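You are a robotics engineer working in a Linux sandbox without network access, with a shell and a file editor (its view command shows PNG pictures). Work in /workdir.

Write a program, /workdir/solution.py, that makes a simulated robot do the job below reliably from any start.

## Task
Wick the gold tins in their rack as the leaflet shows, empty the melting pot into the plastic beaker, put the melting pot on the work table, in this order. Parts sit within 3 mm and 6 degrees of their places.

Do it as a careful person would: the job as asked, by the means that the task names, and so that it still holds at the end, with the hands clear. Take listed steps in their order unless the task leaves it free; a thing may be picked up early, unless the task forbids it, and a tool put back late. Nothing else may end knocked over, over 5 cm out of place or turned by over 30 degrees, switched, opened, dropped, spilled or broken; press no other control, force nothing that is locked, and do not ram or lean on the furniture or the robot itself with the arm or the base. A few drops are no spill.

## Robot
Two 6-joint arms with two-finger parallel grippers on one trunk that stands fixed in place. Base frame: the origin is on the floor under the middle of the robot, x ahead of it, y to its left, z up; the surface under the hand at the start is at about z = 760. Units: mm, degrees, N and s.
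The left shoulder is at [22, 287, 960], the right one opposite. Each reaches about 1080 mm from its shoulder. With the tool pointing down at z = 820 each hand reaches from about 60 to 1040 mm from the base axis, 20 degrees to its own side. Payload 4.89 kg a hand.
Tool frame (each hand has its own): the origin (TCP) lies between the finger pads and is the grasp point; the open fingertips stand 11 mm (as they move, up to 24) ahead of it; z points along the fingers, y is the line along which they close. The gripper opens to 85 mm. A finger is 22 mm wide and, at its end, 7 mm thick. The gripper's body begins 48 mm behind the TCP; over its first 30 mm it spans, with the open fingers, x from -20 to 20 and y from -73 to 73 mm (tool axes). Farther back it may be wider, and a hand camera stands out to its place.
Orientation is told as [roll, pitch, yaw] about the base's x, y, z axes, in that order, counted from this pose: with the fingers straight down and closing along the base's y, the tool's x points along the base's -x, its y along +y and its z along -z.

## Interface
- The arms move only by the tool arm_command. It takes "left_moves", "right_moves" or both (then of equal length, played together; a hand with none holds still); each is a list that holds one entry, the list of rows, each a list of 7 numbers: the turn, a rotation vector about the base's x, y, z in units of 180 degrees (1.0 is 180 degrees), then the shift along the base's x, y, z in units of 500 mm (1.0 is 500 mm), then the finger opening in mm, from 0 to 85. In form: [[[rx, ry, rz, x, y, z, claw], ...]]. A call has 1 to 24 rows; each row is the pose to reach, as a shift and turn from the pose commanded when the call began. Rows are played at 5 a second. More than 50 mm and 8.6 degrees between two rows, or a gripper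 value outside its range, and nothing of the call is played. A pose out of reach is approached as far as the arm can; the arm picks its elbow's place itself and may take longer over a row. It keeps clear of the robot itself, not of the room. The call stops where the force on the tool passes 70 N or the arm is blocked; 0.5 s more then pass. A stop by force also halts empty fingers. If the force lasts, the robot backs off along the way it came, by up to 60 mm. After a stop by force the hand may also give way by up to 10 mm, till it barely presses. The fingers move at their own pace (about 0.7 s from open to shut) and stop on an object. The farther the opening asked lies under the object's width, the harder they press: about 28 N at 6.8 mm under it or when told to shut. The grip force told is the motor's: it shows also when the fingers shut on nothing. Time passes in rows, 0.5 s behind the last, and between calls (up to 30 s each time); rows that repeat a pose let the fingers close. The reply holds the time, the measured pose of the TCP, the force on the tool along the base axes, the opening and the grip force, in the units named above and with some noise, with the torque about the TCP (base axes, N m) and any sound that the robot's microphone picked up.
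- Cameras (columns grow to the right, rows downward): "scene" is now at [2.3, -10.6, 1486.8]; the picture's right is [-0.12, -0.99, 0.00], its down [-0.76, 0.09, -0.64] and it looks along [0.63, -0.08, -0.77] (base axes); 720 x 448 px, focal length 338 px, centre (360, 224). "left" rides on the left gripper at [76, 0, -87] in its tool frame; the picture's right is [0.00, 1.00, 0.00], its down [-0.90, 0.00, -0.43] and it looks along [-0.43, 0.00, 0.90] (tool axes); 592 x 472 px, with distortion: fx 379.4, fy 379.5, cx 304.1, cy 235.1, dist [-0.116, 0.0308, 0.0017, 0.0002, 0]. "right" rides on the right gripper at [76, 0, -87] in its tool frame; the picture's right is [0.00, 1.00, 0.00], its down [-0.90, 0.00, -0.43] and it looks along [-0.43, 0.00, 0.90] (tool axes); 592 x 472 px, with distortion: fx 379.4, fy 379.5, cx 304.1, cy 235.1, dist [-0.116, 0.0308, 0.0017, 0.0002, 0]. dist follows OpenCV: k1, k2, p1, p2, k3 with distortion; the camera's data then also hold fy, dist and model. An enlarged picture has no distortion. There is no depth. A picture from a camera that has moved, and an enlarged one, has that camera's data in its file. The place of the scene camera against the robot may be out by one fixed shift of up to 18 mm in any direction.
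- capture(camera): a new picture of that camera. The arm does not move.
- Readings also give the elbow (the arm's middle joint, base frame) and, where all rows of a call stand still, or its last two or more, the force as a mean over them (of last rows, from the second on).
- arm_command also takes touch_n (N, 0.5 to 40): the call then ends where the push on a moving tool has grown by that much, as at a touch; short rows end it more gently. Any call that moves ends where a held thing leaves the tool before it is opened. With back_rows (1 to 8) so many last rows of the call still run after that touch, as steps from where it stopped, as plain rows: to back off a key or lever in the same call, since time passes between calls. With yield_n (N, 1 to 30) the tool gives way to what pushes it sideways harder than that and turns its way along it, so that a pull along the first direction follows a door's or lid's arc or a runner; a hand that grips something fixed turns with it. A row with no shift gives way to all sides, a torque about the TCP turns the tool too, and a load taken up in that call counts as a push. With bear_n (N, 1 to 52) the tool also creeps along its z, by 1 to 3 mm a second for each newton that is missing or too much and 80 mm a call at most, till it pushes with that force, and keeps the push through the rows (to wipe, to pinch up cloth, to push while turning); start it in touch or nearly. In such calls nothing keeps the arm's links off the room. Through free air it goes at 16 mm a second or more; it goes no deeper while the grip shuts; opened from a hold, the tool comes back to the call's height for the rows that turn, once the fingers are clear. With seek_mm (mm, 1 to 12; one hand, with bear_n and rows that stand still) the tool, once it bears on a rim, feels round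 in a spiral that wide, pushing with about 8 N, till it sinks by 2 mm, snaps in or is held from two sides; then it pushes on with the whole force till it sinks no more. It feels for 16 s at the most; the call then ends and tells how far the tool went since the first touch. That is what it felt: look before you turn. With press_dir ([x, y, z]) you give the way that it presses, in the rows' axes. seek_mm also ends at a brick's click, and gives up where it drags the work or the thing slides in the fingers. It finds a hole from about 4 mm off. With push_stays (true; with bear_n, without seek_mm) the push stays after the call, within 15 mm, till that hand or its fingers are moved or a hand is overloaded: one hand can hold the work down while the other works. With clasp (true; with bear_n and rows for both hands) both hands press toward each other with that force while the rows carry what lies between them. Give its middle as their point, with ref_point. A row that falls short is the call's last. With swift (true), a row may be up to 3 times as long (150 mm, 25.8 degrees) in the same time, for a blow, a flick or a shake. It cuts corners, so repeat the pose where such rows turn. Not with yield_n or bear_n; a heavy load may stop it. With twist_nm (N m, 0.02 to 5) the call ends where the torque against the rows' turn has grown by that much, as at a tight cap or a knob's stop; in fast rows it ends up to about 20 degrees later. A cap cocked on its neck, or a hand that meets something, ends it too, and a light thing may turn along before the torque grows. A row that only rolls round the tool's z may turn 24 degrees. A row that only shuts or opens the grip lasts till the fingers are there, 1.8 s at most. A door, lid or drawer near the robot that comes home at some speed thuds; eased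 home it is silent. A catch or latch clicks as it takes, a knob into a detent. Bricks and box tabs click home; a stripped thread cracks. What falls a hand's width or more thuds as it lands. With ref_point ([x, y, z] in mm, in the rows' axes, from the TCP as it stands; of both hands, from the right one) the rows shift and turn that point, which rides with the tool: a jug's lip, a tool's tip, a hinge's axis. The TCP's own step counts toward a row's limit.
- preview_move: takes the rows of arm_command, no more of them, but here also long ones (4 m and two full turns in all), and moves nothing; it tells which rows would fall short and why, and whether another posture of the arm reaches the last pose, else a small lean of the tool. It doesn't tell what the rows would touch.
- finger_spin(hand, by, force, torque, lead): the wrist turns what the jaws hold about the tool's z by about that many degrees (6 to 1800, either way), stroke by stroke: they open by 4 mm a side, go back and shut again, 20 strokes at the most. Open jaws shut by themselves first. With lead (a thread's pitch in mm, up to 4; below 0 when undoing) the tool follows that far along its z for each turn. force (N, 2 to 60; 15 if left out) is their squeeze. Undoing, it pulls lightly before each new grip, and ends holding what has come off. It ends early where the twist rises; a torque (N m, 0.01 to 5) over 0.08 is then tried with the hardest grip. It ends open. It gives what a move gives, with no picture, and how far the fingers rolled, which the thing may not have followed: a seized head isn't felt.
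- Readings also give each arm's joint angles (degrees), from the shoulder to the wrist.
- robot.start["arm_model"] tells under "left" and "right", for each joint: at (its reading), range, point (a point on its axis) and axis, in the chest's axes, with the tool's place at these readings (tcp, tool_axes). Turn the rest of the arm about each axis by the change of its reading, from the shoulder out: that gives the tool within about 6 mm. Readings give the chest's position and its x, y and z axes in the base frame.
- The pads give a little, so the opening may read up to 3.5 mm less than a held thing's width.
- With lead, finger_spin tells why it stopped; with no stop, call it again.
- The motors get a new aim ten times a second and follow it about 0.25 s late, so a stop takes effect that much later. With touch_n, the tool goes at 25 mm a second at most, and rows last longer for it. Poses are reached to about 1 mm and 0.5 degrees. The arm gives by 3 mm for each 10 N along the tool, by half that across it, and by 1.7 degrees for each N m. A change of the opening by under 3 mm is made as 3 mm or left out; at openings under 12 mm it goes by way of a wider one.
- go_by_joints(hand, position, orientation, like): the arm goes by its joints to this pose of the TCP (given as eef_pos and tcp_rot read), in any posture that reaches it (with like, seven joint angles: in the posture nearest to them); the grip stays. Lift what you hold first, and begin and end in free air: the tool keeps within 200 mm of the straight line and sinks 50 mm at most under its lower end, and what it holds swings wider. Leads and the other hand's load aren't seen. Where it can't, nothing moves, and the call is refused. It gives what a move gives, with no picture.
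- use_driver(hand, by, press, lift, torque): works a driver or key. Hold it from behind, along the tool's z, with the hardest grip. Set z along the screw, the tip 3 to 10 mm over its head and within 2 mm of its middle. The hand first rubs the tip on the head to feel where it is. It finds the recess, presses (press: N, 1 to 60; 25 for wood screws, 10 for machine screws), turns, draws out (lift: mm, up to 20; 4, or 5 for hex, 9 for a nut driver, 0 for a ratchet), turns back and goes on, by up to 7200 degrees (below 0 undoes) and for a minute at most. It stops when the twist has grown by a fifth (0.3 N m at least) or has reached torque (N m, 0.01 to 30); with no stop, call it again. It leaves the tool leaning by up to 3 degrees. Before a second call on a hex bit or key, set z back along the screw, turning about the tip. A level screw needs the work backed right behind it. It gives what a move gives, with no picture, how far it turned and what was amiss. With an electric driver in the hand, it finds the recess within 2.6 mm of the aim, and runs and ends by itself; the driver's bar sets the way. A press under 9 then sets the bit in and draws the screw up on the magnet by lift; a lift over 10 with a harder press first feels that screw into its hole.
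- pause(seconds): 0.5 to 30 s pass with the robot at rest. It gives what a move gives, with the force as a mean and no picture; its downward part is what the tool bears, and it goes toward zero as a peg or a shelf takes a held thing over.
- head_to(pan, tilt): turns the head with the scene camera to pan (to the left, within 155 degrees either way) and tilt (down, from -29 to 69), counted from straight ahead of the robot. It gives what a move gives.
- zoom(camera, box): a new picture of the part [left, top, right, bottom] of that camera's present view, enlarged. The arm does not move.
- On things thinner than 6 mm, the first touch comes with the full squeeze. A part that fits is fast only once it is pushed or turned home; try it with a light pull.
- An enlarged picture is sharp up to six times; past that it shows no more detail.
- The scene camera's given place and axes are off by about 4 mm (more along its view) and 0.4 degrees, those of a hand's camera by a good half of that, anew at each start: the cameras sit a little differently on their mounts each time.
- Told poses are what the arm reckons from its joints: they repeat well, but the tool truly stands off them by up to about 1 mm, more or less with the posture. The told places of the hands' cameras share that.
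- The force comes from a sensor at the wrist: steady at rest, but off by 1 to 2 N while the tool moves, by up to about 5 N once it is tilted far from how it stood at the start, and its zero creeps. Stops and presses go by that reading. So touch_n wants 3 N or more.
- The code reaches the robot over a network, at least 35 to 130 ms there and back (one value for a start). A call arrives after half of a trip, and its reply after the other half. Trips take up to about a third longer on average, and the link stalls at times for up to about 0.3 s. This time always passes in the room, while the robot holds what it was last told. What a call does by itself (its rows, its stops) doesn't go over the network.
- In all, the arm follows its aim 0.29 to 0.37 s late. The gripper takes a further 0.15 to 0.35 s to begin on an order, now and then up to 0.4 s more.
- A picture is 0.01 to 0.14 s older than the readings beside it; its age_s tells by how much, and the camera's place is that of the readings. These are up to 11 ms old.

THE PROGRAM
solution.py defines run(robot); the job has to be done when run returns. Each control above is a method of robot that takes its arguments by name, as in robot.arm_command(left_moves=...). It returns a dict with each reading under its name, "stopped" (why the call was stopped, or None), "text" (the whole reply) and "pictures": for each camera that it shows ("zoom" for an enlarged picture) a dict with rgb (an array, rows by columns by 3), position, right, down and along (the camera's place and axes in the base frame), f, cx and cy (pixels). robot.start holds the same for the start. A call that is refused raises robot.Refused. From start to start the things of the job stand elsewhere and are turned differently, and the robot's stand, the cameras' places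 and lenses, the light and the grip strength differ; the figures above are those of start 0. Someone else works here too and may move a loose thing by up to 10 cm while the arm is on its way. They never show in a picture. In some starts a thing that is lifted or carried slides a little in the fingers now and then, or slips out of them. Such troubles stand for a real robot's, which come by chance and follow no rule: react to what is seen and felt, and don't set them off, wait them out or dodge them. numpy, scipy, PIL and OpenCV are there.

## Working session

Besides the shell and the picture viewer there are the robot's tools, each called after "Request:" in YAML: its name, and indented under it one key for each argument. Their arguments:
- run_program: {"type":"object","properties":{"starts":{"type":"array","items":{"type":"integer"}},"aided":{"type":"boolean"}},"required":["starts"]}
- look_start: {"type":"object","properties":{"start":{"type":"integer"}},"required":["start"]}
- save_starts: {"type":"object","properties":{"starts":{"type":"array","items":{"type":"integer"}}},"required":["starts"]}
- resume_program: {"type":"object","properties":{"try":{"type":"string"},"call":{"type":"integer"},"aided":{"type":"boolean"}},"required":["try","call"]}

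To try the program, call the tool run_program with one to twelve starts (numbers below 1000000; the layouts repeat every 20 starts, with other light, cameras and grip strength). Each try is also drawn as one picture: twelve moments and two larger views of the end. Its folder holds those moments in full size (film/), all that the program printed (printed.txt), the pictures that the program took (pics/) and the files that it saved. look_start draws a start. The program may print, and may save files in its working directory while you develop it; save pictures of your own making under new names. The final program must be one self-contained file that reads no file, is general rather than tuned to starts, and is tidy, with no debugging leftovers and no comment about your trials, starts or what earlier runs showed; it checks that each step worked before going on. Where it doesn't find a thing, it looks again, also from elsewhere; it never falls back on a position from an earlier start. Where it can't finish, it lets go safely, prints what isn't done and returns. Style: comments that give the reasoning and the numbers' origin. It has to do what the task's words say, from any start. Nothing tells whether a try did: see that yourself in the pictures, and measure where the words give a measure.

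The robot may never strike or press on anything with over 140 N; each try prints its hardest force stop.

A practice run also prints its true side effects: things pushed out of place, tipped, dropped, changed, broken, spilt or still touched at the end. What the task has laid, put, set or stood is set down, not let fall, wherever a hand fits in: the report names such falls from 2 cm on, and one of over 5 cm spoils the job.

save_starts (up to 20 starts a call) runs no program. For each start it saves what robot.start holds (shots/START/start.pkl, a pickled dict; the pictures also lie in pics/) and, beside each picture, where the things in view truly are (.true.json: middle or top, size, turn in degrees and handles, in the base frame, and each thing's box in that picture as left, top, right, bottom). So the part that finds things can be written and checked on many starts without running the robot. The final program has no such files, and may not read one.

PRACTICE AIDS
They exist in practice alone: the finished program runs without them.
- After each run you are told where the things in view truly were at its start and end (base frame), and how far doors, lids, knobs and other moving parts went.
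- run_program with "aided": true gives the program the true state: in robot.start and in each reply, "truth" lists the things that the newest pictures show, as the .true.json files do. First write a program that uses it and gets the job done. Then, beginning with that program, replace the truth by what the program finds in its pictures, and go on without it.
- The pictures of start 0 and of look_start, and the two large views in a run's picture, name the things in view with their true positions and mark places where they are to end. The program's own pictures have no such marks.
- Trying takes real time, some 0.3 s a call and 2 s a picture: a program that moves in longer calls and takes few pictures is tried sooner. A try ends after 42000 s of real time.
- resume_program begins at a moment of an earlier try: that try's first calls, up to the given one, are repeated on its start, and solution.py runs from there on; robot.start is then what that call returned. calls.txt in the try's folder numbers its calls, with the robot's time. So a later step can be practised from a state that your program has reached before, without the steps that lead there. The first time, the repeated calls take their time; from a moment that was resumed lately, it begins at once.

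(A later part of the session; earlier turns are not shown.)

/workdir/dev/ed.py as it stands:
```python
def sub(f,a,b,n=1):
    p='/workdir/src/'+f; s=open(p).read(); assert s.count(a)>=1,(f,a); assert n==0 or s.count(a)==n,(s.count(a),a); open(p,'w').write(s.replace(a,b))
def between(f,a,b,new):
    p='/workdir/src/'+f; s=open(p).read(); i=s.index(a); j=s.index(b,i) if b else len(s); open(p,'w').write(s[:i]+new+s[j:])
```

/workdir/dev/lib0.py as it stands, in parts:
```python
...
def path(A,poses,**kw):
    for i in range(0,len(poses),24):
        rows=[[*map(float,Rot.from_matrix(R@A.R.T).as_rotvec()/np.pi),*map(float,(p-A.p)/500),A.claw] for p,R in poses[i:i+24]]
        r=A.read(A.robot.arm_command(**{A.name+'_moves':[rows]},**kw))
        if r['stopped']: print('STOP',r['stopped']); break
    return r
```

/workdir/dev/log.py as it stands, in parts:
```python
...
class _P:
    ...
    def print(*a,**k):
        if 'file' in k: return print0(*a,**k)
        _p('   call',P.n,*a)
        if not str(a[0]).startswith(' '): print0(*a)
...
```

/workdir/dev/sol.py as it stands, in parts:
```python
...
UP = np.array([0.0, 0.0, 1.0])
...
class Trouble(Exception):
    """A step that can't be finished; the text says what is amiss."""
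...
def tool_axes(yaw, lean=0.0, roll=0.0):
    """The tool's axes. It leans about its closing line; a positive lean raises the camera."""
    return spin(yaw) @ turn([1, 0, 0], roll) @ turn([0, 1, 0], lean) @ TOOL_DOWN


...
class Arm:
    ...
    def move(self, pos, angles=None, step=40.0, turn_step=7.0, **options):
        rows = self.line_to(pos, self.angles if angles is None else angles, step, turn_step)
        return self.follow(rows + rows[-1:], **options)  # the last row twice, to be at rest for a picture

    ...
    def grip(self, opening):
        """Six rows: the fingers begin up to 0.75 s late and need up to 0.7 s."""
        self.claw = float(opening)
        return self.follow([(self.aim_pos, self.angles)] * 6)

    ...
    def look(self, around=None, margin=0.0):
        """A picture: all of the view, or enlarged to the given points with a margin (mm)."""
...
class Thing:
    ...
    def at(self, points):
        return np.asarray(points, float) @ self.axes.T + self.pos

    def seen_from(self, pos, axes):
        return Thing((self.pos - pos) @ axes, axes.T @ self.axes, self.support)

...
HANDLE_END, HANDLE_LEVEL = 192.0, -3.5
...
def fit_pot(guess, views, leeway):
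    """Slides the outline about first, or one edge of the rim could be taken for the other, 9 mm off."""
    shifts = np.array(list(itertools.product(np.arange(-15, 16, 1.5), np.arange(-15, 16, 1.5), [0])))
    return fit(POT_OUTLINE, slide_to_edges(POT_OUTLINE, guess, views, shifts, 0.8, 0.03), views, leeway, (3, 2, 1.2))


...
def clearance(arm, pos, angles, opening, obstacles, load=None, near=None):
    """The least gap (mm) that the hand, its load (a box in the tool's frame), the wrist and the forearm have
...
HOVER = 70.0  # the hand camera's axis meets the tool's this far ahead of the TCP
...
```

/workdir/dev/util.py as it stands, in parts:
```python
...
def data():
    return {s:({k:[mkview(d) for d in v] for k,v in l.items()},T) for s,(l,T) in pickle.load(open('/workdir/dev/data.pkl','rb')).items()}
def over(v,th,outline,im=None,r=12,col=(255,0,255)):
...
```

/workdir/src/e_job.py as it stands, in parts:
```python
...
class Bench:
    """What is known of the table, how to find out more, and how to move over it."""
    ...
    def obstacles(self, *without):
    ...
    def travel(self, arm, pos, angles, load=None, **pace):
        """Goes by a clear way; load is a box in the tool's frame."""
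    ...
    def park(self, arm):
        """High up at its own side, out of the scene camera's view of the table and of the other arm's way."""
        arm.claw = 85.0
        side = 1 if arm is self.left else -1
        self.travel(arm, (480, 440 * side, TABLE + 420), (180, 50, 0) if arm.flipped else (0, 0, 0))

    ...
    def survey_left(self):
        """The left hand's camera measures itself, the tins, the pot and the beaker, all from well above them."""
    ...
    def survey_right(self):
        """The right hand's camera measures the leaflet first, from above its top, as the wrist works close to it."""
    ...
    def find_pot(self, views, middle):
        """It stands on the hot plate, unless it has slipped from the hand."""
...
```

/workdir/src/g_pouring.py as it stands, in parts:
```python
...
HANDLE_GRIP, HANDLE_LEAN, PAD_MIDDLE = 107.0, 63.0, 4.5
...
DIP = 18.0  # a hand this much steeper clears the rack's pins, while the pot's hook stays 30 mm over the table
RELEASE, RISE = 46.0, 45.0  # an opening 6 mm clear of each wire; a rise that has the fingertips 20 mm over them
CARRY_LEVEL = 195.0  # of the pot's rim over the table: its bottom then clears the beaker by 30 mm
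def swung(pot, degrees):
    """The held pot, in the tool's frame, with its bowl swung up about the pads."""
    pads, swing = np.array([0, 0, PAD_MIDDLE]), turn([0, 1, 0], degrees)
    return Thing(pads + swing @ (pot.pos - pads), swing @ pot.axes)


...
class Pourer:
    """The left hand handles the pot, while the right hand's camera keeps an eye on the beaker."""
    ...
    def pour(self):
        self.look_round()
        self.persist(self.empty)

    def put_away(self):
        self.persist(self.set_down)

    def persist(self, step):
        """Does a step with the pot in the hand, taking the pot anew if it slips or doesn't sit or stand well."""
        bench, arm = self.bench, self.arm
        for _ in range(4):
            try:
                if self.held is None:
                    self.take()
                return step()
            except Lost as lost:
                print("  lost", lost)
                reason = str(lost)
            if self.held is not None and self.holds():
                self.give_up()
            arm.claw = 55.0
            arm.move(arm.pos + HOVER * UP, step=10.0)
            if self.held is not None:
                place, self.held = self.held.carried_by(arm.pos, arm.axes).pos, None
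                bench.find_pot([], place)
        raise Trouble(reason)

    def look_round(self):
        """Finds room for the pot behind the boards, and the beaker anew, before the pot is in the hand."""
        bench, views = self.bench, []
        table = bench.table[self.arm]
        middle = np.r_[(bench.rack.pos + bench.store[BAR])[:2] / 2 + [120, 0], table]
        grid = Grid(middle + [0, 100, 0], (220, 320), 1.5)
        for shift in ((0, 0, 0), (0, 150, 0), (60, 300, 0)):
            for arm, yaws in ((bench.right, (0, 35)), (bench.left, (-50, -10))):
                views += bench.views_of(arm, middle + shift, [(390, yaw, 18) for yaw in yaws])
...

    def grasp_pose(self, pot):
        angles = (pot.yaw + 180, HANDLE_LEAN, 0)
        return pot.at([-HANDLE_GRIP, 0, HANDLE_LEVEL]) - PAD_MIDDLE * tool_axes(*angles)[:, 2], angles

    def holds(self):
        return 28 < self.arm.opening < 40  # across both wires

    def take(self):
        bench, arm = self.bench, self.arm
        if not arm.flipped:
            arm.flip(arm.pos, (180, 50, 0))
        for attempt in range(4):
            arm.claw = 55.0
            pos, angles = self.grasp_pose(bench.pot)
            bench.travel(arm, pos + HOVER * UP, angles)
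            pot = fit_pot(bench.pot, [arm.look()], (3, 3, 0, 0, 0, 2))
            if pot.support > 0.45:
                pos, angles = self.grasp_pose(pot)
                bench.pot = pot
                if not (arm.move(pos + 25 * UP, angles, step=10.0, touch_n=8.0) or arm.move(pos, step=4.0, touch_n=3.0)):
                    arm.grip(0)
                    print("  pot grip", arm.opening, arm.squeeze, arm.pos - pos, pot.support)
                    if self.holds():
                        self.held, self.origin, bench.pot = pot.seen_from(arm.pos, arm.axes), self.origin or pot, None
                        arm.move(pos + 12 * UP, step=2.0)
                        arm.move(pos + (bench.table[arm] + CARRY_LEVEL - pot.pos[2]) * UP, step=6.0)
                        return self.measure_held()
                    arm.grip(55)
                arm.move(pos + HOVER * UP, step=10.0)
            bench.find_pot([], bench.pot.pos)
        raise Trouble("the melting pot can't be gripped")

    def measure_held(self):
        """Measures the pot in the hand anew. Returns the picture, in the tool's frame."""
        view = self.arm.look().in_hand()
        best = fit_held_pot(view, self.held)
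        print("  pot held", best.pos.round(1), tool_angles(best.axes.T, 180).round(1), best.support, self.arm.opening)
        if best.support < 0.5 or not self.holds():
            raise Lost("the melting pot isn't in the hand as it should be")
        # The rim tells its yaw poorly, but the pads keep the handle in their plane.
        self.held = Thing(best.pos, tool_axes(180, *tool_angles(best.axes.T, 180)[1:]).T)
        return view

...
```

```bash
cd /workdir; grep -n "def obstacles" -A22 src/e_job.py; grep -n "def travel" -A18 src/e_job.py; python3 - <<'E'
import sys; sys.path.insert(0,'/workdir/dev')
from ed import *
f='g_pouring.py'
between(f,'''    def grasp_pose(self, pot):''','''    def holds(self):''','''    def grasp_pose(self):
        """With the hand dipped only if it has no room otherwise. The pot then sags by as much when lifted."""
        pot = self.bench.pot
        for dip in (0, DIP):
            angles = (pot.yaw + 180, HANDLE_LEAN - dip, 0)
            pos = pot.at([-HANDLE_GRIP, 0, HANDLE_LEVEL]) - PAD_MIDDLE * tool_axes(*angles)[:, 2]
            print("  grip gap", dip, clearance(self.arm, pos, angles, WIDE, self.bench.obstacles(pot)))
            if clearance(self.arm, pos, angles, WIDE, self.bench.obstacles(pot)) > 1:
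                return pos, angles
        raise Trouble("there is no room to grip the melting pot")

''')
between(f,'''        for attempt in range(4):
            arm.claw = 55.0
            pos, angles = self.grasp_pose(bench.pot)''','''    def measure_held(self):''','''        for _ in range(4):
            arm.claw = WIDE
            pos, angles = self.grasp_pose()
            bench.travel(arm, pos + HOVER * UP, angles)
            pot = fit_pot(bench.pot, [arm.look()], (3, 3, 0, 0, 0, 2))
            if pot.support > 0.45:
                bench.pot = pot
                pos, angles = self.grasp_pose()
                if not (arm.move(pos + 25 * UP, angles, step=10.0, touch_n=8.0) or arm.move(pos, step=4.0, touch_n=3.0)):
                    arm.grip(0)
                    print("  pot grip", arm.opening, arm.squeeze, arm.pos - pos, pot.support)
                    if self.holds():
                        self.held = swung(pot.seen_from(arm.pos, arm.axes), angles[1] - HANDLE_LEAN)
                        self.origin, bench.pot = self.origin or pot, None
                        arm.move(pos + 12 * UP, step=2.0)
                        rise = bench.table[arm] + CARRY_LEVEL - pot.pos[2]
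                        arm.move(pos + rise * UP, (angles[0], HANDLE_LEAN, 0), step=6.0, turn_step=2.5)
                        self.measure_held()
                        return
                    arm.grip(WIDE)
                arm.move(pos + HOVER * UP, step=10.0)
            bench.find_pot([], bench.pot.pos)
        raise Trouble("the melting pot can't be gripped")

''')
sub(f,"arm.claw = 55.0","arm.claw = WIDE")
sub(f,'''RELEASE, RISE = 46.0, 45.0  # an opening 6 mm clear of each wire; a rise that has the fingertips 20 mm over them''','''WIDE, RELEASE = 55.0, 46.0  # openings 10 and 6 mm clear of each wire
RISE = 45.0  # which has the fingertips 20 mm over the wires''')
E
grep -n "WIDE\b" src/*.py | grep -v g_pouring
cat > dev/exp11.py <<'E'


def run(robot):
    global fit_standing_pot
    bench = Bench(robot)
    bench.survey_left(); bench.park(bench.left); bench.survey_right(); bench.park(bench.right)
    p=Pourer(bench); p.pour()
    F=fit_standing_pot; n=[0]
    def fit_standing_pot(v,place):
        n[0]+=1; r=F(v,place)
        if n[0]==1: r.support=0.4
        return r
    p.put_away(); bench.park(bench.left); print("done")
E
./build.sh dev/exp11.py dev/log.py
```

```text
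92:    def obstacles(self, *without):
93-        found = [np.zeros((0, 4))]
94-        for thing, shape in ((self.leaflet, leaflet_balls), (self.beaker, beaker_balls), (self.pot, pot_balls), (self.rack, rack_balls)):
95-            if thing is not None and thing not in without:
96-                found.append(shape(thing))
97-        for kind in self.loose:
98-            found += [kind.balls(thing) for thing in self.loose[kind] if thing not in without]
99-            found += [kind.balls(thing.carried_by(self.rack.pos, self.rack.axes)) for thing in self.placed[kind].values()]
100-        return np.vstack(found)
101-
102-    def travel(self, arm, pos, angles, load=None, **pace):
103-        """Goes by a clear way; load is a box in the tool's frame."""
104-        stops = route(arm, pos, angles, self.obstacles(), load)
105-        if stops is None:
106-            raise NoWay(f"the {arm.name} arm has no clear way")
107-        for stop, turned in stops:
108-            if np.linalg.norm(stop - arm.aim_pos) + np.abs(turned - arm.angles).sum() > 0.01:
109-                stopped = arm.move(stop, turned, **pace)
110-                if stopped:
111-                    raise (NoWay if stopped == FELL_SHORT else Trouble)(f"the {arm.name} arm didn't get through: {stopped}")
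112-
113-    def park(self, arm):
114-        """High up at its own side, out of the scene camera's view of the table and of the other arm's way."""
102:    def travel(self, arm, pos, angles, load=None, **pace):
103-        """Goes by a clear way; load is a box in the tool's frame."""
104-        stops = route(arm, pos, angles, self.obstacles(), load)
105-        if stops is None:
106-            raise NoWay(f"the {arm.name} arm has no clear way")
107-        for stop, turned in stops:
108-            if np.linalg.norm(stop - arm.aim_pos) + np.abs(turned - arm.angles).sum() > 0.01:
109-                stopped = arm.move(stop, turned, **pace)
110-                if stopped:
111-                    raise (NoWay if stopped == FELL_SHORT else Trouble)(f"the {arm.name} arm didn't get through: {stopped}")
112-
113-    def park(self, arm):
114-        """High up at its own side, out of the scene camera's view of the table and of the other arm's way."""
115-        arm.claw = 85.0
116-        side = 1 if arm is self.left else -1
117-        self.travel(arm, (480, 440 * side, TABLE + 420), (180, 50, 0) if arm.flipped else (0, 0, 0))
118-
119-    def views_of(self, arm, target, stands, margin=None):
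120-        """Pictures of a place from stands (distance, yaw, slant); those that the arm can't take are left out."""
```

Request:
run_program:
  starts: [6,12,14,17]
  aided: true

```text
start 6: the program ran to its end; ended at 330 s after 130 calls; force stops 0; side effects: none; picture: runs/039_start6/film.png
truly, at the start (base frame, mm): wicking rack middle [440.0, -134.0, 790.0], turned -173.0 degrees; gold tealight tin middle [449.0, 68.0, 773.0], turned 180.0 degrees; gold tealight tin middle [440.0, 1.0, 773.0], turned 19.0 degrees; gold tealight tin middle [370.0, 104.0, 773.0], turned -129.0 degrees; gold tealight tin middle [376.0, 0.0, 773.0], turned -169.0 degrees; tabbed wick middle [354.0, -439.0, 780.0], turned -154.0 degrees; tabbed wick middle [371.0, -260.0, 784.0], turned 43.0 degrees; tabbed wick middle [307.0, -236.0, 780.0], turned 7.0 degrees; tabbed wick middle [371.0, -392.0, 784.0], turned -90.0 degrees; wick bar middle [431.0, -326.0, 779.0], turned -90.0 degrees; wick bar middle [481.0, -327.0, 779.0], turned -90.0 degrees; melting pot middle [732.0, 224.0, 864.0], turned -109.0 degrees; plastic beaker middle [614.0, 31.0, 810.0], turned 43.0 degrees; work table top [715.0, -422.0, 760.0], turned -90.0 degrees; wick board middle [426.0, -326.0, 767.0], turned -90.0 degrees; tin board middle [415.0, 54.0, 764.0], turned -80.0 degrees
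truly, at the end (base frame, mm): wicking rack middle [440.0, -134.0, 790.0], turned -173.0 degrees; gold tealight tin middle [449.0, 68.0, 773.0], turned 180.0 degrees; gold tealight tin middle [440.0, 1.0, 773.0], turned 19.0 degrees; gold tealight tin middle [370.0, 104.0, 773.0], turned -129.0 degrees; gold tealight tin middle [376.0, 0.0, 773.0], turned -169.0 degrees; tabbed wick middle [354.0, -439.0, 780.0], turned -154.0 degrees; tabbed wick middle [371.0, -260.0, 784.0], turned 43.0 degrees; tabbed wick middle [307.0, -236.0, 780.0], turned 7.0 degrees; tabbed wick middle [371.0, -392.0, 784.0], turned -90.0 degrees; wick bar middle [431.0, -326.0, 779.0], turned -90.0 degrees; wick bar middle [481.0, -327.0, 779.0], turned -90.0 degrees; melting pot middle [536.0, -229.0, 792.0], turned -110.0 degrees; plastic beaker middle [614.0, 31.0, 810.0], turned 43.0 degrees; work table top [715.0, -422.0, 760.0], turned -90.0 degrees; empty tealight tin middle [699.0, 478.0, 870.0], turned -107.0 degrees; empty tealight tin middle [700.0, 446.0, 855.0], turned -90.0 degrees
truly, parts that move: power strip switch turns from -12 (shut) to 12 (open) degrees: 12 at the start, 12 to 12 on the way, 12 at the end; heat dial turns from 0 (shut) to 180 (open) degrees: 0 at the start, 0 to 0 on the way, 0 at the end
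done

start 12: the program ran to its end; ended at 329 s after 126 calls; force stops 0; side effects: none; picture: runs/039_start12/film.png
truly, at the start (base frame, mm): wicking rack middle [421.0, -15.0, 790.0], turned -171.0 degrees; gold tealight tin middle [424.0, 224.0, 773.0], turned -78.0 degrees; gold tealight tin middle [440.0, 154.0, 773.0], turned -78.0 degrees; gold tealight tin middle [354.0, 208.0, 773.0], turned -78.0 degrees; gold tealight tin middle [369.0, 138.0, 773.0], turned -78.0 degrees; tabbed wick middle [262.0, -193.0, 780.0], turned 148.0 degrees; tabbed wick middle [295.0, -213.0, 784.0], turned -90.0 degrees; tabbed wick middle [258.0, -295.0, 780.0], turned 92.0 degrees; tabbed wick middle [438.0, -172.0, 780.0], turned -8.0 degrees; wick bar middle [355.0, -235.0, 779.0], turned -90.0 degrees; wick bar middle [405.0, -235.0, 779.0], turned -90.0 degrees; melting pot middle [684.0, 320.0, 864.0], turned -105.0 degrees; plastic beaker middle [585.0, 121.0, 810.0], turned 88.0 degrees; work table top [665.0, -323.0, 760.0], turned -90.0 degrees; fringed coaster middle [618.0, -234.0, 762.0], turned -90.0 degrees
truly, at the end (base frame, mm): wicking rack middle [421.0, -15.0, 790.0], turned -171.0 degrees; gold tealight tin middle [424.0, 224.0, 773.0], turned -78.0 degrees; gold tealight tin middle [440.0, 154.0, 773.0], turned -78.0 degrees; gold tealight tin middle [354.0, 208.0, 773.0], turned -78.0 degrees; gold tealight tin middle [369.0, 138.0, 773.0], turned -78.0 degrees; tabbed wick middle [262.0, -193.0, 780.0], turned 148.0 degrees; tabbed wick middle [295.0, -213.0, 784.0], turned -90.0 degrees; tabbed wick middle [258.0, -295.0, 780.0], turned 92.0 degrees; tabbed wick middle [438.0, -172.0, 780.0], turned -8.0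 degrees; wick bar middle [355.0, -235.0, 779.0], turned -90.0 degrees; wick bar middle [405.0, -235.0, 779.0], turned -90.0 degrees; melting pot middle [466.0, -129.0, 792.0], turned -110.0 degrees; plastic beaker middle [584.0, 123.0, 810.0], turned 87.0 degrees; work table top [665.0, -323.0, 760.0], turned -90.0 degrees; wicking leaflet middle [416.0, -556.0, 893.0], turned -88.0 degrees; empty tealight tin middle [675.0, 506.0, 868.0], turned -93.0 degrees
truly, parts that move: power strip switch turns from -12 (shut) to 12 (open) degrees: 12 at the start, 12 to 12 on the way, 12 at the end; heat dial turns from 0 (shut) to 180 (open) degrees: 0 at the start, 0 to 0 on the way, 0 at the end
done

start 14: the program ran to its end; ended at 375 s after 148 calls; force stops 0; side effects: none; picture: runs/039_start14/film.png
truly, at the start (base frame, mm): wicking rack middle [401.0, -23.0, 790.0], turned -86.0 degrees; gold tealight tin middle [435.0, 202.0, 773.0], turned -152.0 degrees; gold tealight tin middle [435.0, 138.0, 773.0], turned -86.0 degrees; gold tealight tin middle [358.0, 205.0, 773.0], turned -86.0 degrees; gold tealight tin middle [355.0, 131.0, 773.0], turned 59.0 degrees; tabbed wick middle [327.0, -335.0, 780.0], turned -46.0 degrees; tabbed wick middle [488.0, -224.0, 780.0], turned -59.0 degrees; tabbed wick middle [345.0, -257.0, 784.0], turned -90.0 degrees; tabbed wick middle [491.0, -291.0, 780.0], turned -30.0 degrees; wick bar middle [405.0, -235.0, 779.0], turned -90.0 degrees; wick bar middle [455.0, -235.0, 779.0], turned -90.0 degrees; melting pot middle [732.0, 324.0, 864.0], turned -109.0 degrees; plastic beaker middle [594.0, 129.0, 805.0], turned 57.0 degrees; work table top [715.0, -323.0, 760.0], turned -90.0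 degrees; tin board middle [397.0, 171.0, 764.0], turned -86.0 degrees; wood slice coaster middle [691.0, 152.0, 765.0], turned -49.0 degrees
truly, at the end (base frame, mm): wicking rack middle [401.0, -23.0, 790.0], turned -86.0 degrees; gold tealight tin middle [435.0, 202.0, 773.0], turned -152.0 degrees; gold tealight tin middle [435.0, 138.0, 773.0], turned -86.0 degrees; gold tealight tin middle [358.0, 205.0, 773.0], turned -86.0 degrees; gold tealight tin middle [355.0, 131.0, 773.0], turned 59.0 degrees; tabbed wick middle [327.0, -335.0, 780.0], turned -46.0 degrees; tabbed wick middle [488.0, -224.0, 780.0], turned -59.0 degrees; tabbed wick middle [345.0, -257.0, 784.0], turned -90.0 degrees; tabbed wick middle [491.0, -291.0, 780.0], turned -30.0 degrees; wick bar middle [405.0, -235.0, 779.0], turned -90.0 degrees; wick bar middle [455.0, -235.0, 779.0], turned -90.0 degrees; melting pot middle [544.0, -126.0, 792.0], turned -165.0 degrees; plastic beaker middle [594.0, 129.0, 805.0], turned 57.0 degrees; work table top [715.0, -323.0, 760.0], turned -90.0 degrees; wicking leaflet middle [507.0, -570.0, 893.0], turned -98.0 degrees; power strip switch middle [569.0, 462.0, 790.0], turned to 12.0 degrees (shut -12.0, open 12.0)
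truly, parts that move: power strip switch turns from -12 (shut) to 12 (open) degrees: 12 at the start, 12 to 12 on the way, 12 at the end; heat dial turns from 0 (shut) to 180 (open) degrees: 0 at the start, 0 to 0 on the way, 0 at the end
done

start 17: the program ran to its end; ended at 324 s after 127 calls; force stops 0; side effects: none; picture: runs/039_start17/film.png
truly, at the start (base frame, mm): wicking rack middle [571.0, 81.0, 790.0], turned 170.0 degrees; gold tealight tin middle [527.0, 292.0, 773.0], turned -97.0 degrees; gold tealight tin middle [518.0, 221.0, 773.0], turned -97.0 degrees; gold tealight tin middle [456.0, 302.0, 773.0], turned -97.0 degrees; gold tealight tin middle [446.0, 230.0, 773.0], turned -97.0 degrees; tabbed wick middle [412.0, -113.0, 780.0], turned -21.0 degrees; tabbed wick middle [436.0, -33.0, 780.0], turned 42.0 degrees; tabbed wick middle [412.0, -163.0, 780.0], turned 83.0 degrees; tabbed wick middle [590.0, -198.0, 780.0], turned -142.0 degrees; wick bar middle [505.0, -135.0, 779.0], turned -90.0 degrees; wick bar middle [555.0, -135.0, 779.0], turned -90.0 degrees; melting pot middle [850.0, 427.0, 864.0], turned -101.0 degrees; plastic beaker middle [620.0, 337.0, 805.0], turned -177.0 degrees; work table top [815.0, -222.0, 760.0], turned -90.0 degrees; tin board middle [487.0, 261.0, 764.0], turned -97.0 degrees; wick board middle [500.0, -135.0, 767.0], turned -90.0 degrees
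truly, at the end (base frame, mm): wicking rack middle [571.0, 81.0, 790.0], turned 170.0 degrees; gold tealight tin middle [527.0, 292.0, 773.0], turned -97.0 degrees; gold tealight tin middle [518.0, 221.0, 773.0], turned -97.0 degrees; gold tealight tin middle [456.0, 302.0, 773.0], turned -97.0 degrees; gold tealight tin middle [446.0, 230.0, 773.0], turned -97.0 degrees; tabbed wick middle [412.0, -113.0, 780.0], turned -21.0 degrees; tabbed wick middle [436.0, -33.0, 780.0], turned 42.0 degrees; tabbed wick middle [412.0, -163.0, 780.0], turned 83.0 degrees; tabbed wick middle [590.0, -198.0, 780.0], turned -142.0 degrees; wick bar middle [505.0, -135.0, 779.0], turned -90.0 degrees; wick bar middle [555.0, -135.0, 779.0], turned -90.0 degrees; melting pot middle [672.0, -21.0, 792.0], turned -90.0 degrees; plastic beaker middle [620.0, 337.0, 805.0], turned -177.0 degrees; work table top [815.0, -222.0, 760.0], turned -90.0 degrees; wicking leaflet middle [620.0, -461.0, 893.0], turned -90.0 degrees; power strip switch middle [670.0, 541.0, 790.0], turned to 12.0 degrees (shut -12.0, open 12.0)
truly, parts that move: power strip switch turns from -12 (shut) to 12 (open) degrees: 12 at the start, 12 to 12 on the way, 12 at the end
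done
```

```bash
cd /workdir; for d in runs/039_*; do echo $d; grep -E "grip gap|set plan| lower |pot stands|lost|STOP|pot grip|pot held|Error|Trouble" $d/dev.txt | sed 's/array//g' | cut -c1-200; done
```

```text
runs/039_start12
   call 55   grip gap 0 100.0
   call 57   grip gap 0 100.0
   call 60   pot grip 33.6 26.7 [ 0.41401045 -0.70517976  0.18233301] 0.6217391304347826
   call 63   pot held [44.9  0.4 99.9] [179.9  67.6  -0.2] 0.8364485981308412 33.6
   call 68   pot held [44.8  0.4 99.5] [179.9  67.6  -0. ] 0.8644859813084113 33.6
   call 73   pot held [44.7  0.4 99.8] [180.2  67.8  -0.3] 0.8551401869158879 33.6
   call 83   pot held [44.8  0.3 99.7] [179.9  67.6  -0.2] 0.8317757009345794 33.6
   call 88   set plan 20.0 [ 530.39294266 -132.40800215  822.97470974] -9.999999999999998 18.0
   call 91   pot held [ 44.5   0.3 100.1] [179.5  67.5  -0.3] 0.8317757009345794 33.6
   call 95   lower 6 False 0.1 [ 448.6 -118.3  870.6] [-0.9 -0.1 -0.6]
   call 98   lower 0 False 3.7 [ 422.7 -113.7  822.7] [-2.6  0.6  3. ]
   call 101   pot stands 0.4 0.25127110405043845 [ 2.25945134 -0.81052507  1.93298358]
   call 101   lost the melting pot doesn't stand flat on the table
   call 102   grip gap 0 11.742761102539353
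   call 104   grip gap 0 11.193746121407452
   call 107   pot grip 33.3 26.7 [ 0.4084491  -0.88898526  0.18289809] 0.8275862068965517
   call 110   pot held [ 40.2  -0.1 103.5] [179.9  69.5  -0.3] 0.7102803738317757 33.3
   call 113   set plan 20.0 [ 507.89294266 -144.40800215  822.97470974] -19.999999999999996 18.0
   call 115   pot held [ 40.2  -0.1 103.5] [179.8  69.4  -0.3] 0.8925233644859814 33.3
   call 119   lower 6 False 0.8 [ 429.2 -116.2  872.6] [-0.7  0.1 -0.4]
   call 122   lower 0 False 3.3 [ 403.9 -107.2  824. ] [-1.7  0.   2.1]
   call 125   pot stands 0.884 0.19989618257297612 [ 2.00274083 -1.02699547  2.31119987]
runs/039_start14
   call 55   grip gap 0 100.0
   call 57   grip gap 0 100.0
   call 60   pot grip 33.6 31.4 [0.19105926 0.01768368 0.2727111 ] 0.6652360515021459
   call 63   pot held [46.5  1.4 99.1] [180.8  66.6  -0.1] 0.8738317757009346 33.6
   call 68   pot held [46.4  1.3 99.1] [180.5  66.6  -0. ] 0.8457943925233645 33.6
   call 73   pot held [46.2  1.3 99.2] [180.7  66.7  -0.2] 0.822429906542056 33.6
   call 83   pot held [46.3  1.2 99.2] [180.5  66.6  -0. ] 0.8271028037383178 33.6
   call 88   set plan 20.0 [ 571.07946076 -139.28978392  823.18433165] 15.000000000000002 18.0
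   call 91   pot held [46.2  1.2 99.2] [180.6  66.7  -0.1] 0.897196261682243 33.6
   call 95   lower 6 False -0.2 [ 490.4 -159.4  870.3] [0.6 0.6 0. ]
   call 98   lower 0 False 1.6 [ 465.5 -166.4  821.6] [0.  0.5 1.8]
   call 100   lower -3 False 1.7 [ 465.9 -166.5  818.3] [-0.3  0.4  1.9]
   call 102   lower -6 False 1.0 [ 465.8 -165.9  815.5] [1.1 0.6 1.2]
   call 104   lower -9 False 0.8 [ 465.9 -166.3  812.2] [0.8 0.8 1. ]
   call 109   set plan 20.0 [ 598.07946076 -125.78978392  823.18433165] -45.00000000000001 18.0
   call 112   pot held [ 44.    0.4 101.5] [180.1  68.1  -0. ] 0.9766355140186916 33.2
   call 116   lower 6 False 0.0 [538.7 -65.4 870.6] [ 1.7 -0.5  0.1]
   call 119   lower 0 False 2.8 [520.3 -47.3 822.4] [0.5 0.7 2.9]
   call 122   pot stands 0.4 0.10988231733663006 [ 1.9597207  -1.45911962  1.91511362]
   call 122   lost the melting pot doesn't stand flat on the table
   call 123   grip gap 0 10.611713725239525
   call 125   grip gap 0 10.54124169299024
   call 128   pot grip 33.2 31.5 [ 0.13193416 -0.18774238  0.28913958] 0.8504273504273504
   call 131   pot held [ 42.   -0.2 102.8] [179.8  69.    0.1] 0.9672897196261683 33.2
   call 134   set plan 20.0 [ 554.57946076 -166.28978392  823.18433165] -75.0 0
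   call 136   pot held [ 41.9  -0.2 102.8] [180.2  69.    0.1] 0.9112149532710281 33.2
   call 140   lower 6 False 0.6 [525.5 -59.4 826.7] [ 2.  -0.4 -0.5]
   call 142   lower 0 False 1.5 [525.3 -59.2 821.6] [ 2.6 -0.1  0.4]
   call 144   lower -3 False 2.6 [525.  -58.3 818.3] [1.9 0.9 1.5]
   call 147   pot stands 0.8208333333333333 0.1152416034172506 [ 1.95339514 -4.14724046  1.92118038]
runs/039_start17
   call 55   grip gap 0 62.20646741390301
   call 57   grip gap 0 62.04387809015161
   call 60   pot grip 33.6 33.1 [ 0.14650738 -0.03302307  0.02271402] 0.6812227074235808
   call 63   pot held [ 44.5  -0.1 100.3] [179.7  67.8   0.1] 0.8084112149532711 33.6
   call 69   pot held [ 44.4   0.  100.1] [180.   68.    0.1] 0.8084112149532711 33.6
   call 74   pot held [ 44.4  -0.  100.1] [180.1  68.    0.1] 0.8785046728971962 33.6
   call 84   pot held [ 44.4   0.  100.2] [179.8  67.8   0.1] 0.822429906542056 33.6
   call 89   set plan 20.0 [682.60643191 205.84558402 822.93432873] -5.0 0
   call 91   pot held [ 44.3   0.1 100.1] [179.8  67.7   0.1] 0.7897196261682243 33.6
   call 95   lower 6 False -0.1 [573.6 215.8 826.1] [-0.9  0.9  2.3]
   call 97   lower 0 False 1.3 [573.7 215.7 820.3] [-0.6  0.7  3.7]
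   call 99   lower -3 False 5.1 [572.8 215.8 818.6] [-2.6  0.9  7.5]
   call 102   pot stands 0.4 0.17984791814055287 [ 1.03439358 -0.04275753  1.87937482]
   call 102   lost the melting pot doesn't stand flat on the table
   call 103   grip gap 0 22.337130078632
   call 105   grip gap 0 22.14711724858605
   call 108   pot grip 33.3 33.9 [ 0.17001657 -0.34243489  0.92789838] 0.8974358974358975
   call 111   pot held [ 38.8  -0.  103.8] [179.8  70.1  -0. ] 0.8504672897196262 33.3
   call 114   set plan 20.0 [718.60643191 -20.65441598 822.93432873] 0.0 18.0
   call 116   pot held [ 38.8   0.  103.9] [179.8  69.9  -0.1] 0.7850467289719626 33.3
   call 120   lower 6 False -0.1 [634.8 -20.4 873.3] [-1.   1.2  2.2]
   call 123   lower 0 False 3.7 [608.  -20.5 825.3] [-2.4  0.6  6. ]
   call 126   pot stands 0.876 0.18860296598964799 [0.64553374 0.25906688 2.45060869]
runs/039_start6
   call 55   grip gap 0 100.0
   call 57   grip gap 0 100.0
   call 60   pot grip 33.7 38.8 [ 0.66076618 -0.21371952 -0.1579286 ] 0.7729257641921398
   call 63   pot held [ 45.5   0.6 100.2] [180.2  67.5   0.3] 0.8738317757009346 33.7
   call 68   pot held [45.5  0.7 99.7] [180.   67.5   0.3] 0.8504672897196262 33.7
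   call 73   pot held [ 45.4   0.6 100. ] [180.3  67.6   0.2] 0.8785046728971962 33.7
   call 83   pot held [45.4  0.7 99.8] [179.8  67.5   0.4] 0.8084112149532711 33.7
   call 88   set plan 20.0 [ 607.80536876 -224.5312508   822.91497135] 0.0 18.0
   call 91   pot held [ 45.3   0.5 100.2] [180.1  67.5   0.2] 0.7616822429906542 33.7
   call 95   lower 6 False 0.1 [ 524.3 -224.   869.3] [-0.6 -0.4  0.9]
   call 98   lower 0 False 3.2 [ 498.7 -223.6  821.1] [-2.2 -1.1  4. ]
   call 101   pot stands 0.4 0.47473638384502864 [ 3.96427325 -0.31641875  1.44599381]
   call 101   lost the melting pot doesn't stand flat on the table
   call 102   grip gap 0 12.055495905992116
   call 104   grip gap 0 11.447144451568613
   call 107   pot grip 33.2 38.2 [ 0.77213593 -0.10083698 -0.25808644] 0.8017241379310345
   call 110   pot held [ 41.5   0.6 103. ] [180.3  69.2   0.2] 0.8037383177570093 33.2
   call 117   set plan 20.0 [ 577.80536876 -244.0312508   822.91497135] -19.999999999999996 18.0
   call 119   pot held [ 41.5   0.6 103.2] [180.   69.    0.3] 0.8598130841121495 33.2
   call 123   lower 6 False -0.1 [ 499.2 -214.5  871.6] [-1.3 -0.9  0.9]
   call 126   lower 0 False 2.6 [ 474.3 -206.1  823.2] [-2.4 -0.3  3.6]
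   call 129   pot stands 0.8888888888888888 0.4125488795605129 [ 1.75972703 -0.31739631  1.59322057]
```

```bash
cd /workdir; sed -n 90,106p runs/039_start14/calls.txt; cat > solution.py <<'E'
def run(robot):
    s=robot.start
    print(s['left_eef_pos'],s['left_tcp_rot'],s['left_contact_force'],s['left_moment'])
    robot.capture(camera="left")
    robot.capture(camera="right")
    robot.zoom(camera="scene",box=[300,110,480,230])
    for i in range(3):
        r=robot.pause(seconds=1); print(r['left_contact_force'],r['left_moment'])
    print([t for t in robot.capture(camera="left").get('truth',[]) if 'pot' in str(t)])
E
```

```text
90 237.9 s arm_command
91 237.9 s capture
92 242.3 s arm_command
93 243.7 s pause
94 247.2 s arm_command
95 248.6 s pause
96 254.1 s arm_command
97 258.2 s arm_command
98 259.6 s pause
99 261.1 s arm_command
100 262.5 s pause
101 264.2 s arm_command
102 265.6 s pause
103 267.1 s arm_command
104 268.5 s pause
105 274.0 s arm_command
106 275.5 s arm_command
```

Request:
resume_program:
  try: "039_start14"
  call: 104
  aided: true

```text
start 14: the program ran to its end; ended at 274 s after 7 calls; force stops 0; side effects: melting pot is still touched; picture: runs/040_start14/film.png
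truly, at the start (base frame, mm): wicking rack middle [401.0, -23.0, 790.0], turned -86.0 degrees; gold tealight tin middle [435.0, 202.0, 773.0], turned -152.0 degrees; gold tealight tin middle [435.0, 138.0, 773.0], turned -86.0 degrees; gold tealight tin middle [358.0, 205.0, 773.0], turned -86.0 degrees; gold tealight tin middle [355.0, 131.0, 773.0], turned 59.0 degrees; tabbed wick middle [327.0, -335.0, 780.0], turned -46.0 degrees; tabbed wick middle [488.0, -224.0, 780.0], turned -59.0 degrees; tabbed wick middle [345.0, -257.0, 784.0], turned -90.0 degrees; tabbed wick middle [491.0, -291.0, 780.0], turned -30.0 degrees; wick bar middle [405.0, -235.0, 779.0], turned -90.0 degrees; wick bar middle [455.0, -235.0, 779.0], turned -90.0 degrees; melting pot middle [732.0, 324.0, 864.0], turned -109.0 degrees; plastic beaker middle [594.0, 129.0, 805.0], turned 57.0 degrees; work table top [715.0, -323.0, 760.0], turned -90.0 degrees; tin board middle [397.0, 171.0, 764.0], turned -86.0 degrees; wood slice coaster middle [691.0, 152.0, 765.0], turned -49.0 degrees
truly, at the end (base frame, mm): wicking rack middle [401.0, -23.0, 790.0], turned -86.0 degrees; gold tealight tin middle [358.0, 205.0, 773.0], turned -86.0 degrees; tabbed wick middle [327.0, -335.0, 780.0], turned -46.0 degrees; tabbed wick middle [488.0, -224.0, 780.0], turned -59.0 degrees; tabbed wick middle [491.0, -291.0, 780.0], turned -30.0 degrees; wick bar middle [405.0, -235.0, 779.0], turned -90.0 degrees; wick bar middle [455.0, -235.0, 779.0], turned -90.0 degrees; melting pot middle [529.0, -150.0, 788.0], turned -75.0 degrees; plastic beaker middle [594.0, 129.0, 805.0], turned 57.0 degrees; wick board middle [400.0, -235.0, 767.0], turned -90.0 degrees; fringed coaster middle [668.0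, -234.0, 762.0], turned -90.0 degrees; paper tissue middle [631.0, -14.0, 767.0], its own corners [[635.0, 36.0, 766.0], [631.0, 36.0, 766.0], [631.0, 36.0, 767.0], [635.0, 35.0, 767.0]], 29% lying open; paper tissue middle [624.0, -2.0, 765.0], its own corners [[638.0, 46.0, 762.0], [634.0, 46.0, 762.0], [634.0, 46.0, 763.0], [638.0, 45.0, 764.0]], 28% lying open; paper tissue middle [623.0, 13.0, 762.0], its own corners [[645.0, 58.0, 760.0], [641.0, 59.0, 761.0], [640.0, 59.0, 761.0], [644.0, 57.0, 762.0]], 29% lying open; wicked tealight tin middle [717.0, -81.0, 770.0], turned 4.0 degrees; wicked tealight tin middle [756.0, -81.0, 770.0], turned 17.0 degrees
truly, parts that move: power strip switch turns from -12 (shut) to 12 (open) degrees: 12 at the start, 12 to 12 on the way, 12 at the end; heat dial turns from 0 (shut) to 180 (open) degrees: 0 at the start, 0 to 0 on the way, 0 at the end
[465.9, -166.2, 812.4] [-0.1, 48.4, -164.8] [0.8, 0.8, 1.0] [-0.16, 0.2, -0.04]
[0.6, 0.9, 0.9] [-0.15, 0.17, -0.07]
[0.7, 0.7, 1.2] [-0.16, 0.22, -0.06]
[0.7, 1.2, 1.3] [-0.19, 0.2, -0.09]
[{'name': 'melting pot', 'centre': [529.0, -150.0, 788.0], 'size': [124.0, 289.0, 65.0], 'yaw': -75.0, 'tilt': 13, 'foot_top_z': [723.0, 852.0], 'handles': [[443.0, -172.0, 795.0]]}]
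```

```bash
cd /workdir; ls runs/040_start14/pics runs/040_start14/film; python3 -c "
from PIL import Image
import glob
fs=sorted(glob.glob('runs/040_start14/pics/*.png'))[-4:-1]+sorted(glob.glob('runs/040_start14/film/*.png'))[-1:]
print(fs)
ims=[Image.open(f).convert('RGB') for f in fs]
m=Image.new('RGB',(1440,960))
for k,i in enumerate(ims):
    i.thumbnail((720,480)); m.paste(i,((k%2)*720,(k//2)*480))
m.save('pics/m.png')"
```

```text
runs/040_start14/film:
00_0s.png
01_28s.png
02_42s.png
03_76s.png
04_88s.png
05_117s.png
06_133s.png
07_158s.png
08_182s.png
09_216s.png
10_242s.png
11_274s.png

runs/040_start14/pics:
132_left.json
132_left.png
133_right.json
133_right.png
134_zoom.json
134_zoom.png
139_left.json
139_left.png
['runs/040_start14/pics/132_left.png', 'runs/040_start14/pics/133_right.png', 'runs/040_start14/pics/134_zoom.png', 'runs/040_start14/film/11_274s.png']
```

View /workdir/pics/m.png

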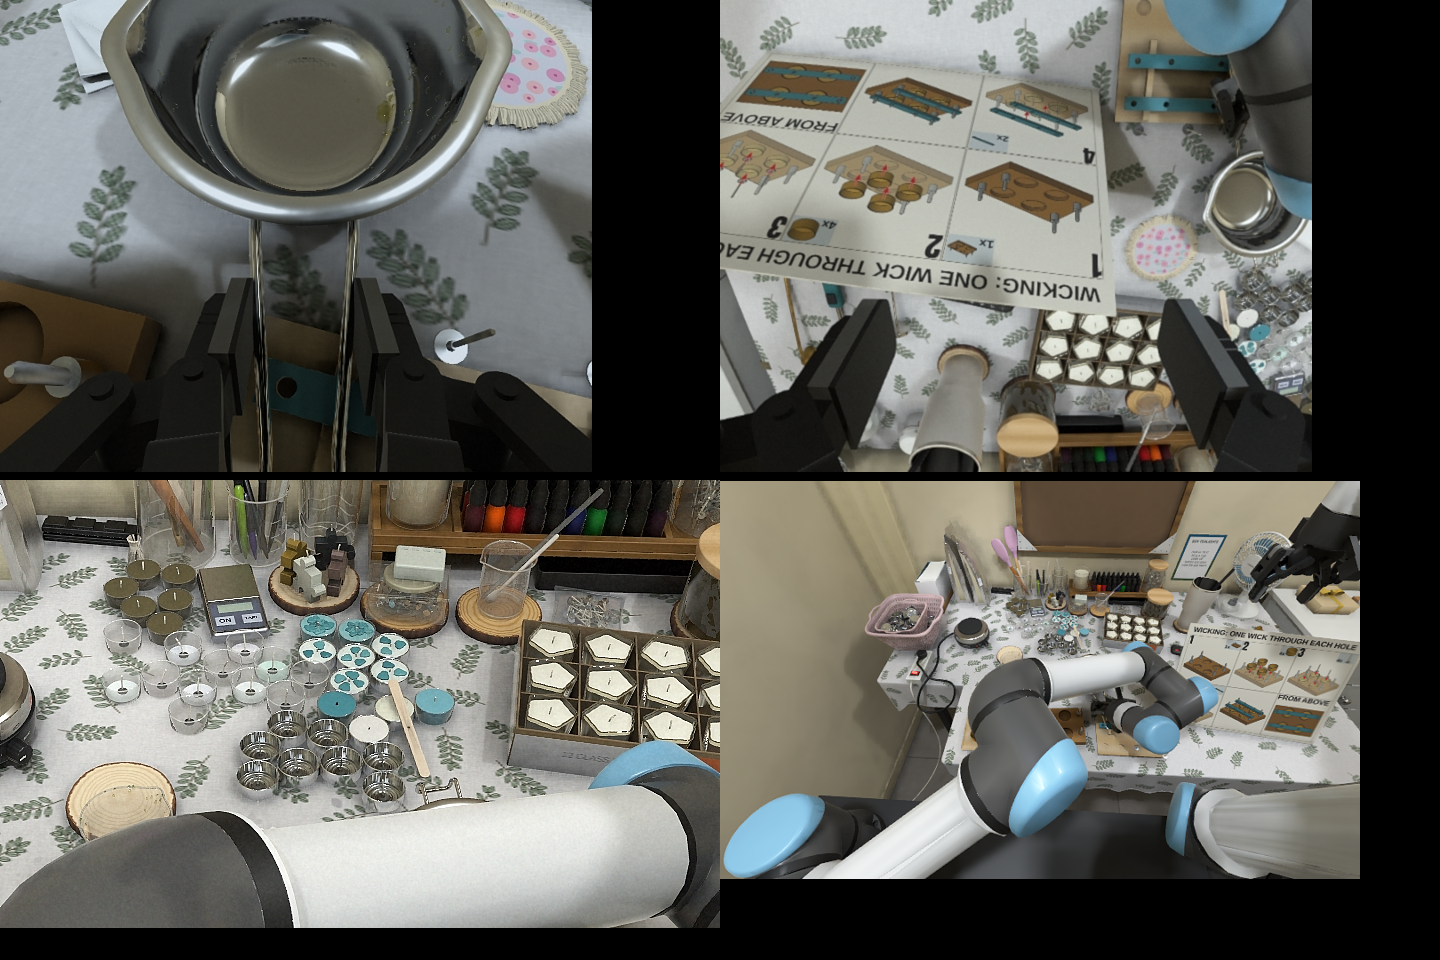

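```bash
cd /workdir; cat > solution.py <<'E'
import numpy as np
def run(robot):
    s=robot.start
    def rep(tag):
        r=robot.pause(seconds=0.8)
        t=[t for t in robot.capture(camera="left").get('truth',[]) if 'pot' in t['name']][0]
        print(tag,r['left_eef_pos'],r['left_contact_force'],r['left_moment'],t['centre'],t.get('tilt'),t['handles'][0])
    rep('start')
    d=(np.array([465.5,-166.4,821.6])-np.array(s['left_eef_pos']))
    for k in range(6):
        robot.arm_command(left_moves=[[[0,0,0,*(d/6*j/6/500),0] for j in range(1,7)]]); rep(k)
    for k in range(3):
        robot.arm_command(left_moves=[[[0,0,0,0,0,-1.5*j/500,0] for j in range(1,3)]]); rep(k)
E
```

```text
(no output)
```

Request:
resume_program:
  try: "039_start14"
  call: 95
  aided: true

```text
start 14: the program ran to its end; ended at 278 s after 29 calls; force stops 0; side effects: melting pot is still touched; picture: runs/041_start14/film.png
truly, at the start (base frame, mm): wicking rack middle [401.0, -23.0, 790.0], turned -86.0 degrees; gold tealight tin middle [435.0, 202.0, 773.0], turned -152.0 degrees; gold tealight tin middle [435.0, 138.0, 773.0], turned -86.0 degrees; gold tealight tin middle [358.0, 205.0, 773.0], turned -86.0 degrees; gold tealight tin middle [355.0, 131.0, 773.0], turned 59.0 degrees; tabbed wick middle [327.0, -335.0, 780.0], turned -46.0 degrees; tabbed wick middle [488.0, -224.0, 780.0], turned -59.0 degrees; tabbed wick middle [345.0, -257.0, 784.0], turned -90.0 degrees; tabbed wick middle [491.0, -291.0, 780.0], turned -30.0 degrees; wick bar middle [405.0, -235.0, 779.0], turned -90.0 degrees; wick bar middle [455.0, -235.0, 779.0], turned -90.0 degrees; melting pot middle [732.0, 324.0, 864.0], turned -109.0 degrees; plastic beaker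 middle [594.0, 129.0, 805.0], turned 57.0 degrees; work table top [715.0, -323.0, 760.0], turned -90.0 degrees; tin board middle [397.0, 171.0, 764.0], turned -86.0 degrees; wood slice coaster middle [691.0, 152.0, 765.0], turned -49.0 degrees
truly, at the end (base frame, mm): wicking rack middle [401.0, -23.0, 790.0], turned -86.0 degrees; tabbed wick middle [327.0, -335.0, 780.0], turned -46.0 degrees; tabbed wick middle [488.0, -224.0, 780.0], turned -59.0 degrees; tabbed wick middle [491.0, -291.0, 780.0], turned -30.0 degrees; wick bar middle [405.0, -235.0, 779.0], turned -90.0 degrees; wick bar middle [455.0, -235.0, 779.0], turned -90.0 degrees; melting pot middle [528.0, -150.0, 788.0], turned -75.0 degrees; plastic beaker middle [594.0, 129.0, 805.0], turned 57.0 degrees; wick board middle [400.0, -235.0, 767.0], turned -90.0 degrees; fringed coaster middle [668.0, -234.0, 762.0], turned -90.0 degrees; paper tissue middle [631.0, -14.0, 767.0], its own corners [[635.0, 36.0, 766.0], [631.0, 36.0, 766.0], [631.0, 36.0, 767.0], [635.0, 35.0, 767.0]], 29% lying open; paper tissue middle [624.0, -2.0, 765.0], its own corners [[638.0, 46.0, 762.0], [634.0, 46.0, 762.0], [634.0, 46.0, 763.0], [638.0, 45.0, 764.0]], 28% lying open; paper tissue middle [623.0, 13.0, 762.0], its own corners [[645.0, 58.0, 760.0], [641.0, 59.0, 761.0], [640.0, 59.0, 761.0], [644.0, 57.0, 762.0]], 29% lying open; wicked tealight tin middle [717.0, -81.0, 770.0], turned 4.0 degrees; wicked tealight tin middle [756.0, -81.0, 770.0], turned 17.0 degrees; wicked tealight tin middle [748.0, -43.0, 771.0], turned -157.0 degrees
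truly, parts that move: power strip switch turns from -12 (shut) to 12 (open) degrees: 12 at the start, 12 to 12 on the way, 12 at the end; heat dial turns from 0 (shut) to 180 (open) degrees: 0 at the start, 0 to 0 on the way, 0 at the end
start [490.4, -159.2, 870.4] [0.6, 0.8, -0.1] [-0.2, 0.31, -0.05] [540.0, -146.0, 823.0] 18 [470.0, -164.0, 875.0]
0 [485.9, -160.9, 861.9] [0.5, 1.1, 0.7] [-0.16, 0.19, -0.09] [536.0, -148.0, 816.0] 17 [465.0, -166.0, 866.0]
1 [481.6, -162.3, 853.9] [0.1, 1.0, 1.5] [-0.17, 0.25, -0.08] [534.0, -148.0, 810.0] 13 [460.0, -168.0, 855.0]
2 [477.9, -163.4, 846.2] [0.2, 0.5, 1.3] [-0.14, 0.25, -0.05] [532.0, -149.0, 805.0] 9 [455.0, -169.0, 845.0]
3 [473.6, -164.5, 837.7] [0.2, 0.9, 1.1] [-0.19, 0.2, -0.1] [530.0, -149.0, 799.0] 5 [451.0, -170.0, 833.0]
4 [469.6, -165.6, 830.1] [0.8, 0.6, 0.6] [-0.17, 0.2, -0.07] [528.0, -150.0, 794.0] 1 [446.0, -171.0, 823.0]
5 [465.1, -167.0, 821.9] [0.0, 0.6, 2.1] [-0.16, 0.24, -0.07] [525.0, -151.0, 791.0] 5 [442.0, -173.0, 810.0]
0 [464.8, -167.4, 819.2] [0.2, 0.3, 2.3] [-0.14, 0.19, -0.01] [526.0, -151.0, 790.0] 7 [441.0, -173.0, 806.0]
1 [465.0, -167.5, 815.9] [-0.3, 0.6, 2.1] [-0.15, 0.16, -0.05] [527.0, -151.0, 789.0] 10 [442.0, -173.0, 800.0]
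2 [465.6, -167.0, 812.5] [1.1, 0.6, 1.0] [-0.17, 0.2, -0.09] [528.0, -150.0, 788.0] 13 [442.0, -173.0, 795.0]
```

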